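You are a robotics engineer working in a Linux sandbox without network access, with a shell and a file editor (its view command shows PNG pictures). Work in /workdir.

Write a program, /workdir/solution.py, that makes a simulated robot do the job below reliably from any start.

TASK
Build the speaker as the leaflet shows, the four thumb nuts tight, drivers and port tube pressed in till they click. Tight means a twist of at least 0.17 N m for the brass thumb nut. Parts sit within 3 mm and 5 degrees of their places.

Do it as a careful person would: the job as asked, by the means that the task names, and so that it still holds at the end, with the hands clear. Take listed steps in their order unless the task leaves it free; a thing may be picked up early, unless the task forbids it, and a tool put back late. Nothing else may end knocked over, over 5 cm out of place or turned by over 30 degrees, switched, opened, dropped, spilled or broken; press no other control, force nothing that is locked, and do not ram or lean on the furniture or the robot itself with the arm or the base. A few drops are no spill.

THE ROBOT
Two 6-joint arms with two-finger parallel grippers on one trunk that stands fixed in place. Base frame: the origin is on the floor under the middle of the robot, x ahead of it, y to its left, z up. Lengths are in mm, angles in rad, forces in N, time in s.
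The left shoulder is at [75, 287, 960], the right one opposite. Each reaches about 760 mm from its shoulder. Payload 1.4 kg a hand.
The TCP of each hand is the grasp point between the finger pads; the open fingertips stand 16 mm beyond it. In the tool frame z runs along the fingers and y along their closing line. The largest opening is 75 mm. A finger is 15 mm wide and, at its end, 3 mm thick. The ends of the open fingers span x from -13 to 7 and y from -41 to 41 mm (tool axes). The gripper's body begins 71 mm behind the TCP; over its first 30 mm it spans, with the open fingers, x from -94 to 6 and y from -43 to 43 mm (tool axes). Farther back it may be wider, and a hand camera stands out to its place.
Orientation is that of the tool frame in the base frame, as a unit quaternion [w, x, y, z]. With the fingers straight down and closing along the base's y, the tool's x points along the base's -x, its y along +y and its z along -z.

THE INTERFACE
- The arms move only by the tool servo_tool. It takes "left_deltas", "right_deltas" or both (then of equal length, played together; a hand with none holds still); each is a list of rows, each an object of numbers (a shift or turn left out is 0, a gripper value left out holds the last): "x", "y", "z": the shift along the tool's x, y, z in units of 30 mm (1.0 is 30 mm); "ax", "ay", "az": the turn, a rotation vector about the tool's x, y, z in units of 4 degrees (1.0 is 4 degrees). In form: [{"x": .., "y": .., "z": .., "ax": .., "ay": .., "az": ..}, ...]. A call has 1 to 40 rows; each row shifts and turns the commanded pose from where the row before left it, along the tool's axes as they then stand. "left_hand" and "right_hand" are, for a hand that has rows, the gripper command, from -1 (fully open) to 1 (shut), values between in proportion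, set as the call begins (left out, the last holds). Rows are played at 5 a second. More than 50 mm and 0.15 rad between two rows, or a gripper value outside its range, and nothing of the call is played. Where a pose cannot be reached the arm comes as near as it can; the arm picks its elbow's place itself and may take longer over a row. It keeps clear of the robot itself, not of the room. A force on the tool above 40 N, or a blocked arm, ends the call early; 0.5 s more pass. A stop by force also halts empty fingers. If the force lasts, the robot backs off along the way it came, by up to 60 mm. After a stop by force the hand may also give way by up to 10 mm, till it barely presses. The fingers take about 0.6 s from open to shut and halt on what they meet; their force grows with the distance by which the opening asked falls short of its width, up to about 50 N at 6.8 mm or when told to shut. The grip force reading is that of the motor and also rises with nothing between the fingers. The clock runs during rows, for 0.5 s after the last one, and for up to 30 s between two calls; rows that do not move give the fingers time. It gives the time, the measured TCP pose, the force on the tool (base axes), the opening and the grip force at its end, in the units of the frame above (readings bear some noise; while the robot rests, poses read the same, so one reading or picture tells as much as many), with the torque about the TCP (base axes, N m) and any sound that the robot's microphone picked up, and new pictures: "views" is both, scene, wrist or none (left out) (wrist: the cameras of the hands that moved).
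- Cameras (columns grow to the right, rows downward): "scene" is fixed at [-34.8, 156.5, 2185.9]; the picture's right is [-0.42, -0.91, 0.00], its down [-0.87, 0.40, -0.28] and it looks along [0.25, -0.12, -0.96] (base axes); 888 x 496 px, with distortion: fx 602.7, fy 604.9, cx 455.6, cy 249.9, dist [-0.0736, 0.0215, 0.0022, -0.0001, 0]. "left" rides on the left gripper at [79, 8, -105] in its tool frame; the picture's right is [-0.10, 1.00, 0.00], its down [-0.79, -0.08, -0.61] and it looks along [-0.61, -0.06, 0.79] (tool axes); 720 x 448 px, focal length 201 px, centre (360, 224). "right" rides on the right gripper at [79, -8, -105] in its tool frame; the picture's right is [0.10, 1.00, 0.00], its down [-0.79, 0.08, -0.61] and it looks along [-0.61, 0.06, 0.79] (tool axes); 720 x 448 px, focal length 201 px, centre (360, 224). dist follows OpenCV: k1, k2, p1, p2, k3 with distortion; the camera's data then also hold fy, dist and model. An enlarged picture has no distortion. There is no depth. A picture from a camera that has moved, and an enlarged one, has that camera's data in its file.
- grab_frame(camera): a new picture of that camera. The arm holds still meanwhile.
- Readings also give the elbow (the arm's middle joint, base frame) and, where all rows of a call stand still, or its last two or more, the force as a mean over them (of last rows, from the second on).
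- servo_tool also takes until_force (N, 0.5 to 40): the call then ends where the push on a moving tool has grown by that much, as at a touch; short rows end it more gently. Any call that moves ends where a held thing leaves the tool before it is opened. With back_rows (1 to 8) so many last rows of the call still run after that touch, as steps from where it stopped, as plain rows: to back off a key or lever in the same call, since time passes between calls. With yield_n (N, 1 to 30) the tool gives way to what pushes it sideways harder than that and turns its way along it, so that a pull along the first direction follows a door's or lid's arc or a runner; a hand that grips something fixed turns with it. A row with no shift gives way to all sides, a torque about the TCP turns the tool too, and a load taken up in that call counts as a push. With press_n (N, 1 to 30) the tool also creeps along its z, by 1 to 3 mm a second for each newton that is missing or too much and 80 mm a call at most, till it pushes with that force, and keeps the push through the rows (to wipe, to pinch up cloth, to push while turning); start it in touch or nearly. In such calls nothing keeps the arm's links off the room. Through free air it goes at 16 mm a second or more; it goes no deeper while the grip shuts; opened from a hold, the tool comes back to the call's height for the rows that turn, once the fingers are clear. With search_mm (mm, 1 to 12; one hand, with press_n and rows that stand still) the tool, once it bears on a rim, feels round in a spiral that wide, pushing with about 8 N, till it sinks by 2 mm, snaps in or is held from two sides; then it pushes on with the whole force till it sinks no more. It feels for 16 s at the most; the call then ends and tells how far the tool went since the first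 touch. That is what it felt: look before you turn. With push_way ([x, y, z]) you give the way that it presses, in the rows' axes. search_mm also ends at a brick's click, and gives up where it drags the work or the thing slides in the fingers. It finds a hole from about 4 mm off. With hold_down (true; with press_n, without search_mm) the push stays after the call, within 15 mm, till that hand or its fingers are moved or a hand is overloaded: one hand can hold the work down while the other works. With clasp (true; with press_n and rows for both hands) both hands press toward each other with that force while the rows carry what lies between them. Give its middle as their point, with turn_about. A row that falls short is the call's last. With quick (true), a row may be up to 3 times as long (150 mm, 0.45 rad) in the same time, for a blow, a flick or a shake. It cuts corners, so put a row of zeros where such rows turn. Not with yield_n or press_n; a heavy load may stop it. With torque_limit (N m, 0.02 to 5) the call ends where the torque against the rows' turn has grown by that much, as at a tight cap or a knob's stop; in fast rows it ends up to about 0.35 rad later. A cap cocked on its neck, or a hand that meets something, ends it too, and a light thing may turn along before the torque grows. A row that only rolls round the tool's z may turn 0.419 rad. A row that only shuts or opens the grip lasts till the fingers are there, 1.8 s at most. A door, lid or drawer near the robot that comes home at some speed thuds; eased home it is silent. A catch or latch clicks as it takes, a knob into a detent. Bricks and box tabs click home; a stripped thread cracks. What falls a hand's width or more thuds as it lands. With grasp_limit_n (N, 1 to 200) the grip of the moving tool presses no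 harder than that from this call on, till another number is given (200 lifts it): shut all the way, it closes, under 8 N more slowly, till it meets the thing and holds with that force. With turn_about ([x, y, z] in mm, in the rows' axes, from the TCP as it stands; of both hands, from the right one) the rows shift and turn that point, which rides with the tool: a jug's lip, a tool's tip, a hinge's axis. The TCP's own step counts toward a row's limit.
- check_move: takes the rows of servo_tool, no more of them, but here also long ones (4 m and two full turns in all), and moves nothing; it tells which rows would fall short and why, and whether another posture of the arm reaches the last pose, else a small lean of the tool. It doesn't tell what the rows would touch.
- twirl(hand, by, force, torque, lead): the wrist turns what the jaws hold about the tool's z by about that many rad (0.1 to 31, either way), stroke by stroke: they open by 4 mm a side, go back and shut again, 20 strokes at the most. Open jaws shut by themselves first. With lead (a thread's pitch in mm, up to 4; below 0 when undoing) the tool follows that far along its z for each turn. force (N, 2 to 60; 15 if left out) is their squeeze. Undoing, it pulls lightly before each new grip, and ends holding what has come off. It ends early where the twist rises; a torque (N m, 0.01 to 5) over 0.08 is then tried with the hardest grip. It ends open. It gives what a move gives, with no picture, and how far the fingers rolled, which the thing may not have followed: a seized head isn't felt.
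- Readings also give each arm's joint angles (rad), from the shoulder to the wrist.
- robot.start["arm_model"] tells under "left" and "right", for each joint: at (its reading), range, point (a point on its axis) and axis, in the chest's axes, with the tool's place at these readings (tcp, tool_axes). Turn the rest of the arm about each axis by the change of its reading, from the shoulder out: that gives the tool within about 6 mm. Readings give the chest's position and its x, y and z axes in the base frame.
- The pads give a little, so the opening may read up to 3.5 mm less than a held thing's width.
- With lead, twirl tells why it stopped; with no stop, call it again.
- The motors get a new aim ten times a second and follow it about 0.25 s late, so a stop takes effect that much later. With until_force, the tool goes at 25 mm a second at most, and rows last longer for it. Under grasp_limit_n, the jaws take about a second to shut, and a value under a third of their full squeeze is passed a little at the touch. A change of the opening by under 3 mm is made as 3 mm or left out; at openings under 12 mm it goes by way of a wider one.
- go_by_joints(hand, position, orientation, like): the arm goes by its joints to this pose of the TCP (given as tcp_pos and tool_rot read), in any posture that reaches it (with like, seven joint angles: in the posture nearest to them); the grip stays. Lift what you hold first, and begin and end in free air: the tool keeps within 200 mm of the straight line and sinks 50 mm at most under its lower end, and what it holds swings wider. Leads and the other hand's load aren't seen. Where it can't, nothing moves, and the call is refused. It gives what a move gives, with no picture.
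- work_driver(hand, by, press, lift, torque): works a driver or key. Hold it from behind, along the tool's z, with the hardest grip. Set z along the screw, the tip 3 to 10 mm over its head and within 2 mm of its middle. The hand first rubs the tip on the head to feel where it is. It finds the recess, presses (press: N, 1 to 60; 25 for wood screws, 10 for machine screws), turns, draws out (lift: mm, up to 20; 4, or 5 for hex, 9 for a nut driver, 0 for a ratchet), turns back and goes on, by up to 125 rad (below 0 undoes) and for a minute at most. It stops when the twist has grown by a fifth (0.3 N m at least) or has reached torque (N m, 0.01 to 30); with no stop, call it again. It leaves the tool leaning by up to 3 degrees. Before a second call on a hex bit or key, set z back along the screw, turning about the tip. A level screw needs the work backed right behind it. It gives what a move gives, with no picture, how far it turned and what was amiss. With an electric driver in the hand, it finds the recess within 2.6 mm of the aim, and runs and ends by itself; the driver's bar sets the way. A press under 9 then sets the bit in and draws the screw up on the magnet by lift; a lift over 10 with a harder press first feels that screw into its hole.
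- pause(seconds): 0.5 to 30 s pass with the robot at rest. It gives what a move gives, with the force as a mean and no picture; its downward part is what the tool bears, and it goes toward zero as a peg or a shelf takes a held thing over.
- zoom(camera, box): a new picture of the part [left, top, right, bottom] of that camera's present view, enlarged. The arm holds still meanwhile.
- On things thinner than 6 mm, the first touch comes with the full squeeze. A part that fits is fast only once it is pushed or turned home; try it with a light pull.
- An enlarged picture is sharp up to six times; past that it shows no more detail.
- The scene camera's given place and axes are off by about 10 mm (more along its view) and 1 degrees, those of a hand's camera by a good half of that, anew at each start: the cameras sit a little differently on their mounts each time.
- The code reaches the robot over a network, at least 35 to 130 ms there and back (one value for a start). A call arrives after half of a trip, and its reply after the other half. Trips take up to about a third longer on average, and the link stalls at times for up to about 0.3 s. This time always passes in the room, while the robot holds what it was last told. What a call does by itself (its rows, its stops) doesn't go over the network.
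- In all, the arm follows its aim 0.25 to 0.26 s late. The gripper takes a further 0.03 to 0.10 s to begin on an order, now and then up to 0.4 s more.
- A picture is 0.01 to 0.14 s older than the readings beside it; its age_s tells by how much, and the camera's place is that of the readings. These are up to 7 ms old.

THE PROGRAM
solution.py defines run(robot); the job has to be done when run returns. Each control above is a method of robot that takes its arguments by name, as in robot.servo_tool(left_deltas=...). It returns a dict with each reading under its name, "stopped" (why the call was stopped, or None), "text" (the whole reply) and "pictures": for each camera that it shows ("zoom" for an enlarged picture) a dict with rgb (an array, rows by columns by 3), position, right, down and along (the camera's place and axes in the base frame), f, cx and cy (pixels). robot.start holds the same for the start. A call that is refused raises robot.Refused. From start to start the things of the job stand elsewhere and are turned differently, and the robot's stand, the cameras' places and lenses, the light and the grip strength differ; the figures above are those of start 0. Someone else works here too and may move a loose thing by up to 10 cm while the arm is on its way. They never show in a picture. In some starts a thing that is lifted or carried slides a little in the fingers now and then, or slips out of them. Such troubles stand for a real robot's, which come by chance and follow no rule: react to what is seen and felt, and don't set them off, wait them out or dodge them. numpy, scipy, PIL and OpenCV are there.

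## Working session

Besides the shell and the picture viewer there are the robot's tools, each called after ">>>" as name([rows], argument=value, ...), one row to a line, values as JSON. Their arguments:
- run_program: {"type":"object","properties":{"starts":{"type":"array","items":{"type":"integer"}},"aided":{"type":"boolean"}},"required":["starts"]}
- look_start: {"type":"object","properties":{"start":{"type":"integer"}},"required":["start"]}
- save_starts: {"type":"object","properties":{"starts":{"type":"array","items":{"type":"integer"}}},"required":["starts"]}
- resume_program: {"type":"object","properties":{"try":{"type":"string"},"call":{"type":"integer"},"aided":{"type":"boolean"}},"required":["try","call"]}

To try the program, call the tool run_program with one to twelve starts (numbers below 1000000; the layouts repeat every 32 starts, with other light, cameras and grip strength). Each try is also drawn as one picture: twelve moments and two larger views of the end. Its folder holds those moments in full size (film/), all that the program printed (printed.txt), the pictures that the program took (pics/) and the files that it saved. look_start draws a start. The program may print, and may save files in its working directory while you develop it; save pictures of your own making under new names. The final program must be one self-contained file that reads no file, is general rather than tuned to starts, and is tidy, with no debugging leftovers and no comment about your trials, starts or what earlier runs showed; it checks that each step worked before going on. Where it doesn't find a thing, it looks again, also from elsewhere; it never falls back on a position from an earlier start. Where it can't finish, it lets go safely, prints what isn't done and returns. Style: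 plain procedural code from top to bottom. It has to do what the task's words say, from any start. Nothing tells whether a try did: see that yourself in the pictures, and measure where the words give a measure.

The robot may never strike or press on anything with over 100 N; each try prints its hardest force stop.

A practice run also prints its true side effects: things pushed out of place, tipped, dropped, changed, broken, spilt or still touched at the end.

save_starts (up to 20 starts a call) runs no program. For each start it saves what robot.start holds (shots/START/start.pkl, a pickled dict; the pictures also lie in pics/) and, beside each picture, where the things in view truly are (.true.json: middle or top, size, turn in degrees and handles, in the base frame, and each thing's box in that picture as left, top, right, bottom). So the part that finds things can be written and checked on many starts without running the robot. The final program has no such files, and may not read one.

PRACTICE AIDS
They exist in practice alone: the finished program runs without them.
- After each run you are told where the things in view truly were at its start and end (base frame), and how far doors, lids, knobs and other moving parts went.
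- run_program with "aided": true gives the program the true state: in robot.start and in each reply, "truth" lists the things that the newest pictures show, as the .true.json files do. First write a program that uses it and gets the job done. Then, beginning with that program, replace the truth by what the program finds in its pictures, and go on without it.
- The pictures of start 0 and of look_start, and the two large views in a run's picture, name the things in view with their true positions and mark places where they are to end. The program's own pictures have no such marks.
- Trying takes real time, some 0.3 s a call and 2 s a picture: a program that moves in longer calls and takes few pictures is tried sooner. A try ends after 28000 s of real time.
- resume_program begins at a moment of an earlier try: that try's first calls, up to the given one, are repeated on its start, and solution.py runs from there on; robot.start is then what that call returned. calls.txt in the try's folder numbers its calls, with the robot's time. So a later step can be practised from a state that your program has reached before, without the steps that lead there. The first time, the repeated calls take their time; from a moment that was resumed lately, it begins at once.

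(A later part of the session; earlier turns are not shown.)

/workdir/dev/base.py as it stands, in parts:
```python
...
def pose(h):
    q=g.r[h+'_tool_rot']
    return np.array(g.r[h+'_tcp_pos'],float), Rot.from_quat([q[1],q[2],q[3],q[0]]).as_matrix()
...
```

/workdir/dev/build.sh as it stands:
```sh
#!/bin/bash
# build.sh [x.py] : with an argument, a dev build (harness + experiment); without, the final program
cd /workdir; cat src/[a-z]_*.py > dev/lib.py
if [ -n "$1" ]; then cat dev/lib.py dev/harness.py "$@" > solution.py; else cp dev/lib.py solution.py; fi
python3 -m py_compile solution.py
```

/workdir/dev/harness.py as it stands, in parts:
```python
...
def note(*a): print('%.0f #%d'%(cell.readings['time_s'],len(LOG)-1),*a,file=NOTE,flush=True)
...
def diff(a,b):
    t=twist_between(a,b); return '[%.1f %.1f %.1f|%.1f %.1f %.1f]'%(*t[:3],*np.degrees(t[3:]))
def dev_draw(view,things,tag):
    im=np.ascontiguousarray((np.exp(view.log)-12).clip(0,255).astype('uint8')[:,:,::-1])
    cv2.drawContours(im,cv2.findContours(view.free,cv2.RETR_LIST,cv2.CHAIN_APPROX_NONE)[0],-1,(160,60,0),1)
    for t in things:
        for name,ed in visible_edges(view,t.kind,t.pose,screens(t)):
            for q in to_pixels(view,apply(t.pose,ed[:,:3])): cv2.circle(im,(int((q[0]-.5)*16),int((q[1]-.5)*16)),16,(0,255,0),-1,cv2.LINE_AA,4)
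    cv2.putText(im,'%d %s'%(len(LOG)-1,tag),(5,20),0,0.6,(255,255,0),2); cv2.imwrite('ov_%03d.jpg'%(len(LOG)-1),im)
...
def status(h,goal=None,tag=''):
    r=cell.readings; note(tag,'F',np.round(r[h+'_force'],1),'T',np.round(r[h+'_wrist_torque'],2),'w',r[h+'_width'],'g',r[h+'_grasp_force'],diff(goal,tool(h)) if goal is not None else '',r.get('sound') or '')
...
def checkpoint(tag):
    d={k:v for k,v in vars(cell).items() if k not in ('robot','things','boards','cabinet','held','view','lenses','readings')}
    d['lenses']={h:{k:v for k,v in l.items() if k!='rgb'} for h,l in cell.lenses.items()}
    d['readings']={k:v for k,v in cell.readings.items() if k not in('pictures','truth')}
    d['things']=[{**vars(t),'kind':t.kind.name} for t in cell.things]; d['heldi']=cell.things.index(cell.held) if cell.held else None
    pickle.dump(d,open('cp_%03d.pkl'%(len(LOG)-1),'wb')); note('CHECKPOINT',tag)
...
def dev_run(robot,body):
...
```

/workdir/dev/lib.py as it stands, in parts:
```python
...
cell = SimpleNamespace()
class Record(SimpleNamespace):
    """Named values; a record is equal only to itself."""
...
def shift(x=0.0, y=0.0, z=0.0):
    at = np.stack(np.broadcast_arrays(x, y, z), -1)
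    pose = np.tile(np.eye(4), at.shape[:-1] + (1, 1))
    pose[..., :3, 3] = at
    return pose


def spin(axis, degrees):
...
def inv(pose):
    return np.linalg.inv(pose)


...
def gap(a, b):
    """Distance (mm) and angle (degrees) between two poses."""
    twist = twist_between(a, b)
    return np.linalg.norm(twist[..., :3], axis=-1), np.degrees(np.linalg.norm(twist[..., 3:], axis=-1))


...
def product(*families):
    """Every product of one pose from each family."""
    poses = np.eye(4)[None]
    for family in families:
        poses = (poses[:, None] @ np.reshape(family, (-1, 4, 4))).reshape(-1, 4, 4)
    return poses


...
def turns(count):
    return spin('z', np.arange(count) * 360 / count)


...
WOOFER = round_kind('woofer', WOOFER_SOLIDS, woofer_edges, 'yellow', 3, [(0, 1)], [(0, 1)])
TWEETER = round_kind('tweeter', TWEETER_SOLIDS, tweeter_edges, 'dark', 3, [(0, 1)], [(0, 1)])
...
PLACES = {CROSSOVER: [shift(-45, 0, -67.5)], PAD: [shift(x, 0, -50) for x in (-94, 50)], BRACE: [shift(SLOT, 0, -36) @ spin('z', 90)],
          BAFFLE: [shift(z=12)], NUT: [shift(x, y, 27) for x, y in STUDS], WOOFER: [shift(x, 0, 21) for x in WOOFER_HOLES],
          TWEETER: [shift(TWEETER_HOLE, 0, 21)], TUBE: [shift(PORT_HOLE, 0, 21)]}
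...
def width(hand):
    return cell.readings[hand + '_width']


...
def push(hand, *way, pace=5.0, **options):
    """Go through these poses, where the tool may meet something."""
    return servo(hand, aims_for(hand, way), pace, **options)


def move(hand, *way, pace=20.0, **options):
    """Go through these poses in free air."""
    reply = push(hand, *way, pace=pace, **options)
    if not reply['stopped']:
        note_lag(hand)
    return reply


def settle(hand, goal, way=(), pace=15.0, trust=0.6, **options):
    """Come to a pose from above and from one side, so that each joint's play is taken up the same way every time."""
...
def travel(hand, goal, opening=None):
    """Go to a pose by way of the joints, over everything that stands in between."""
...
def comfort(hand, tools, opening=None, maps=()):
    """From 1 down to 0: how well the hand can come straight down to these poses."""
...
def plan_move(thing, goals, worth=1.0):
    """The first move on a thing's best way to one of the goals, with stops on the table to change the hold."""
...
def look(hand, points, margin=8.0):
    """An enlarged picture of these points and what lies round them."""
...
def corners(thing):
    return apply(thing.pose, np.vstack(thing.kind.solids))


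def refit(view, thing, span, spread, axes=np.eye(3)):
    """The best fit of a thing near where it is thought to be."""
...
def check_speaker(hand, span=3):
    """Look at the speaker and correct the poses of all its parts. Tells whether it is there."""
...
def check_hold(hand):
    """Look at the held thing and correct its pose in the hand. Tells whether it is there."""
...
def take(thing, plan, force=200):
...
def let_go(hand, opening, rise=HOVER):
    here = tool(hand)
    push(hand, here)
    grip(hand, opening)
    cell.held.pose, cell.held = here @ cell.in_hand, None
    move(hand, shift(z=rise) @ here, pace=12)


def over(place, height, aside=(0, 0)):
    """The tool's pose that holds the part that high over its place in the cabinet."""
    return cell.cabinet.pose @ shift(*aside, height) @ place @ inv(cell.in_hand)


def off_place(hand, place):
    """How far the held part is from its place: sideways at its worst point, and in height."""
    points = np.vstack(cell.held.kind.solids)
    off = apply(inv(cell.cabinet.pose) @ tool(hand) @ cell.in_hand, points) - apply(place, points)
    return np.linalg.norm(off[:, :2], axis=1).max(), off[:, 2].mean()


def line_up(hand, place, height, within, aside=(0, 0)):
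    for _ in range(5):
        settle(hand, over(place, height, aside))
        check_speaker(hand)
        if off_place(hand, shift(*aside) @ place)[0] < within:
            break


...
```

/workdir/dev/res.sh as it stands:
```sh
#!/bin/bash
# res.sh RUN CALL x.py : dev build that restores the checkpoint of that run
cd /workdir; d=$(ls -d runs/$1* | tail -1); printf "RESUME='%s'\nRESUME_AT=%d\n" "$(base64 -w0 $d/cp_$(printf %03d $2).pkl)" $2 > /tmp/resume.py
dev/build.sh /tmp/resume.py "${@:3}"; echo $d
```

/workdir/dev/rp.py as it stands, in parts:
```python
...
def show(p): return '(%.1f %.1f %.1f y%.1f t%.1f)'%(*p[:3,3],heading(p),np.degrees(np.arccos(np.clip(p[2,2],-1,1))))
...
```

```bash
cd /workdir/dev && cat > x8.py <<'E'
def snd(r): return {k:v for k,v in r.items() if 'sound' in k or 'hear' in k or k not in ('text','pictures','time_s','stopped') and not k.startswith(('left','right','chest'))}
def seat(kind,place,entry,opening):
    c=cell.cabinet; t=min((t for t in cell.things if t.kind is kind and not t.fitted),key=lambda t:gap(t.pose,c.pose)[0])
    p=plan_move(t,(c.pose@shift(z=6)@place)[None]); h=p.hand; note('PLAN',kind.name,h,'%.2f'%p.merit,p.final,show(p.goal@p.grasp))
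    assert p.final
    place=shift(z=-6)@inv(c.pose)@p.goal
    ok=take(t,p); note('inhand',ok,diff(inv(p.grasp),cell.in_hand),width(h))
    travel(h,over(place,entry+25)); check_speaker(h,8); check_hold(h)
    line_up(h,place,entry+4,1.0)
    for z in (entry-6,8,4,0,-4):
        r=push(h,over(place,z),pace=3); off_place(h,place); note(snd(r))
    let_go(h,p.span+8,25); t.fitted=True; t.pose=c.pose@shift(z=4)@place; check_speaker(h)
    v=look(h,corners(t)); f=refit(v,t,3,[1,1,5,3,3,1]); note('rest',diff(c.pose@place,f.pose)); dev_draw(v,[Record(kind=t.kind,pose=f.pose)],'rest'); checkpoint('rest')
    P=c.pose@place@product(turns(24),spin('y',180)@shift(z=-16)); G=P[np.argmax(comfort(h,P))]
    travel(h,shift(z=12)@G,opening=opening); check_speaker(h); G=c.pose@place@product(turns(24),spin('y',180)@shift(z=-16))[np.argmax(comfort(h,P))]
    settle(h,shift(z=9)@G)
    for z in (-3,-12,-20,-28,-36,-44):
        r=push(h,shift(z=z)@G,pace=3,rest=2); status(h,G,z); note(snd(r))
        if r['stopped'] or 'click' in r['text']: break
    push(h,shift(z=30)@G,pace=8); move(h,shift(z=30)@G); check_speaker(h)
    v=look(h,corners(t)); f=refit(v,t,3,[1,1,5,3,3,1]); note('end',diff(c.pose@place,f.pose)); dev_draw(v,[Record(kind=t.kind,pose=f.pose)],'end'); t.pose=c.pose@place; checkpoint('end')
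def body():
    seat(WOOFER,PLACES[WOOFER][1],32,50)
    seat(TWEETER,PLACES[TWEETER][0],18,34)
def run(robot): dev_run(robot,body)
E
cd .. && dev/res.sh 021 174 dev/x8.py
```

```text
runs/021_start17
```

>>> resume_program(try="runs/021_start17", call=174)

```text
start 17: the program ran to its end; ended at 397 s after 73 calls; force stops 0; side effects: none; picture: runs/026_start17/film.png
truly, at the start (base frame, mm): speaker cabinet middle [379.0, -23.0, 794.0], turned -79.0 degrees; crossover middle [402.0, 231.0, 768.0], turned -119.0 degrees; window brace middle [401.0, 381.0, 782.0], turned -90.0 degrees; damping pad middle [320.0, 309.0, 768.0], turned -102.0 degrees; damping pad middle [320.0, 236.0, 768.0], turned 0.0 degrees; speaker baffle middle [518.0, 295.0, 768.0], turned -90.0 degrees; woofer middle [554.0, -257.0, 768.0], turned 34.0 degrees; woofer middle [505.0, -367.0, 768.0], turned -102.0 degrees; tweeter middle [456.0, -297.0, 761.0], turned -86.0 degrees; port tube middle [358.0, -393.0, 765.0], turned -8.0 degrees; brass thumb nut middle [533.0, -150.0, 747.0], turned 40.0 degrees; brass thumb nut middle [367.0, -278.0, 755.0], turned -13.0 degrees; brass thumb nut middle [300.0, -290.0, 755.0], turned 170.0 degrees; brass thumb nut middle [574.0, -443.0, 755.0], turned 83.0 degrees; cabinet parts board middle [430.0, 295.0, 753.0], turned -90.0 degrees; purple plug middle [552.0, 464.0, 747.0], turned -90.0 degrees
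truly, at the end (base frame, mm): speaker cabinet middle [379.0, -23.0, 794.0], turned -79.0 degrees; crossover middle [371.0, 12.0, 769.0], turned -79.0 degrees; damping pad middle [361.0, 61.0, 775.0], turned 102.0 degrees; damping pad middle [390.0, -79.0, 775.0], turned 100.0 degrees; speaker baffle middle [381.0, -31.0, 831.0], turned -79.0 degrees; woofer middle [387.0, -61.0, 826.0], turned 80.0 degrees; woofer middle [505.0, -367.0, 768.0], turned -102.0 degrees; tweeter middle [375.0, -5.0, 833.0], turned 9.0 degrees; port tube middle [357.0, -409.0, 765.0], turned -88.0 degrees; brass thumb nut middle [533.0, -150.0, 747.0], turned 40.0 degrees; brass thumb nut middle [367.0, -278.0, 755.0], turned -13.0 degrees; brass thumb nut middle [300.0, -290.0, 755.0], turned 170.0 degrees; brass thumb nut middle [574.0, -443.0, 755.0], turned 83.0 degrees; cabinet parts board middle [431.0, 295.0, 753.0], turned -90.0 degrees; speaker leaflet middle [750.0, -48.0, 873.0], turned -86.0 degrees; driver parts board middle [445.0, -362.0, 746.0], turned -90.0 degrees
```

```bash
cd /workdir; cat runs/026*/note.txt | sed 's/lag \[[^]]*\]//' | grep -v '{}$' | cut -c1-170
```

```text
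282 #174 PLAN woofer right 0.81 True (384.6 -54.3 862.1 y117.8 t7.2)
295 #177 refit woofer 0.78 n86 [-0.1 3.6 1.3|-0.1 0.3 0.3]
302 #182 refit woofer 0.81 n69 [-0.2 -0.3 -0.2|0.2 0.1 -0.1]
302 #182 inhand True [-0.5 -0.1 -2.2|-0.0 0.1 -0.1] 56.9
308 #184 refit baffle 0.88 n221 [-0.0 2.4 -0.1|0.3 0.0 0.3]
308 #185 refit woofer 0.69 n58 [0.0 -0.0 -0.2|-0.3 -0.2 -0.0]
310 #187 refit baffle 0.86 n221 [-0.0 -0.0 -0.1|0.1 0.0 0.0]
310 #187 off 1.4 38.3 [0.7 0.6 38.3|0.4 -0.5 0.2]  F [ 0. -0. -0.] w 56.9
312 #189 refit baffle 0.84 n220 [0.2 -0.6 -0.1|0.0 -0.0 -0.1]
312 #189 off 0.9 36.0 [-0.6 0.1 36.0|-0.1 -0.1 0.6]  F [ 0.  0. -1.] w 56.9
314 #190 off 0.9 26.3 [-0.4 -0.7 26.3|0.1 -0.1 0.3]  F [ 0. -0.  0.] w 56.9
316 #191 off 0.4 9.3 [-0.3 0.1 9.3|0.1 -0.1 0.2]  F [ 1. -1. -1.] w 56.9
317 #192 off 0.7 6.4 [-0.6 0.1 6.4|0.3 0.0 0.2]  F [ 1.  0. -0.] w 56.9
318 #193 off 0.7 1.4 [-0.5 0.2 1.4|0.2 -0.0 0.2]  F [ 1.  1. -0.] w 56.9
319 #194 off 0.6 1.1 [-0.2 0.4 1.1|0.2 -0.0 0.2]  F [1. 0. 3.] w 56.9
323 #198 refit baffle 0.85 n196 [-0.8 0.6 0.1|-0.0 0.0 -0.0]
323 #199 refit woofer 0.89 n98 [0.7 0.2 -3.9|-0.1 0.2 0.0]
323 #199 rest [0.7 0.1 0.1|-0.1 0.2 0.0]
323 #199 CHECKPOINT rest
326 #201 refit baffle 0.88 n201 [-0.2 0.1 -0.2|0.0 -0.0 0.1]
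330 #203 -3 F [0.3 1.2 2.9] T [-0.06  0.01 -0.02] w 49.9 g 0.1 [0.1 0.7 1.4|-0.0 0.2 -0.4] 
332 #204 -12 F [ 1.3 -0.6  7.3] T [-0.09  0.09 -0.01] w 49.9 g 0.0 [-0.0 1.2 1.2|0.1 0.1 -0.4] 
333 #205 -20 F [ 1.9 -0.3 11. ] T [-0.13  0.11  0.02] w 49.9 g 0.1 [-0.6 1.1 0.7|0.3 -0.2 -0.4] 
335 #206 -28 F [ 0.8 -1.3 14.9] T [-0.19  0.02 -0.02] w 49.9 g 0.1 [-0.3 0.8 0.2|0.8 0.1 -0.4] 
336 #207 -36 F [ 1.4 -2.3 17.3] T [-0.32  0.34  0.08] w 49.9 g 0.6 [-0.2 0.2 -0.5|1.3 0.1 -0.4] 
336 #207 {'heard': 'snap'}
338 #208 -44 F [ 0.4 -3.2 20.9] T [-0.38  0.41  0.06] w 50.2 g 0.9 [-0.1 0.3 -0.8|1.4 0.2 -0.4] 
341 #211 refit baffle 0.88 n203 [0.4 -0.6 0.0|-0.1 -0.0 -0.1]
341 #212 refit woofer 0.83 n57 [0.6 -0.1 -4.8|-0.0 0.2 -0.0]
341 #212 end [0.6 -0.1 -0.8|-0.0 0.2 -0.0]
341 #212 CHECKPOINT end
341 #212 PLAN tweeter right 0.91 True (370.2 2.8 861.6 y-107.0 t7.5)
347 #214 refit tweeter 0.89 n98 [0.6 0.6 -0.2|-1.0 -1.3 -0.7]
354 #219 refit tweeter 0.83 n65 [-0.9 0.3 -0.0|0.3 0.2 -0.1]
354 #219 inhand True [0.4 -0.0 -1.2|-0.2 0.2 0.1] 40.3
361 #221 refit baffle 0.86 n184 [0.4 -0.1 0.4|-0.3 0.0 0.1]
361 #222 refit tweeter 0.80 n63 [0.0 -0.0 0.0|-0.1 0.1 -0.0]
364 #224 refit baffle 0.88 n180 [-0.1 0.1 0.0|-0.1 0.2 -0.1]
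364 #224 off 0.5 23.0 [0.1 -0.4 23.0|0.2 -0.0 0.3]  F [0. 1. 0.] w 40.3
365 #225 off 1.2 11.9 [-1.0 -0.5 11.9|0.2 -0.0 0.3]  F [1. 2. 1.] w 40.3
366 #226 off 0.6 7.2 [-0.4 -0.3 7.2|0.4 0.2 0.2]  F [ 1. -0.  0.] w 40.3
368 #227 off 0.6 4.9 [-0.4 -0.2 4.9|0.4 0.2 0.3]  F [-0. -0.  1.] w 40.3
369 #228 off 1.0 0.8 [-0.7 0.3 0.8|0.3 0.1 0.3]  F [2. 0. 0.] w 40.3
370 #229 off 1.0 0.7 [-0.7 0.3 0.7|0.3 0.1 0.3]  F [2. 1. 4.] w 40.3
374 #233 refit baffle 0.86 n166 [-0.1 0.1 0.3|0.0 0.1 0.1]
374 #234 refit tweeter 0.89 n99 [0.4 0.9 -3.7|-0.1 -0.2 0.0]
374 #234 rest [0.4 0.9 0.3|-0.1 -0.2 0.0]
374 #234 CHECKPOINT rest
382 #236 refit baffle 0.82 n175 [0.5 -1.0 -0.4|0.2 0.0 -0.2]
385 #238 -3 F [-1.2 -0.9  2.5] T [-0.08  0.03  0.01] w 34.3 g 0.1 [-0.7 0.1 1.3|0.2 -0.1 -0.1] 
387 #239 -12 F [2.5 0.2 7.3] T [-0.07  0.02 -0.02] w 34.3 g 0.1 [-0.8 0.3 0.9|0.2 -0.1 -0.1] 
388 #240 -20 F [ 2.2 -0.3 11.2] T [-0.12 -0.01 -0.05] w 34.3 g 0.0 [-0.9 0.2 0.3|1.0 -0.2 0.1] 
390 #241 -28 F [ 0.7 -1.5 13.5] T [-0.1  -0.05  0.  ] w 34.3 g 0.0 [-1.1 0.4 0.0|1.1 -0.1 0.1] 
392 #242 -36 F [ 2.1 -2.3 16.2] T [-0.21  0.21  0.04] w 34.6 g 1.1 [-1.0 -0.3 -1.0|1.6 0.0 -0.0] 
392 #242 {'heard': 'snap'}
393 #243 -44 F [ 0.8 -2.6 18.6] T [-0.27  0.17  0.01] w 34.6 g 0.8 [-1.0 -0.2 -1.3|1.9 0.2 0.1] 
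397 #246 refit baffle 0.84 n177 [0.5 -0.6 0.2|0.1 -0.1 -0.0]
397 #247 refit tweeter 0.81 n59 [0.5 0.5 -5.4|0.2 0.3 0.0]
397 #247 end [0.5 0.5 -1.4|0.2 0.3 0.0]
397 #247 CHECKPOINT end
```

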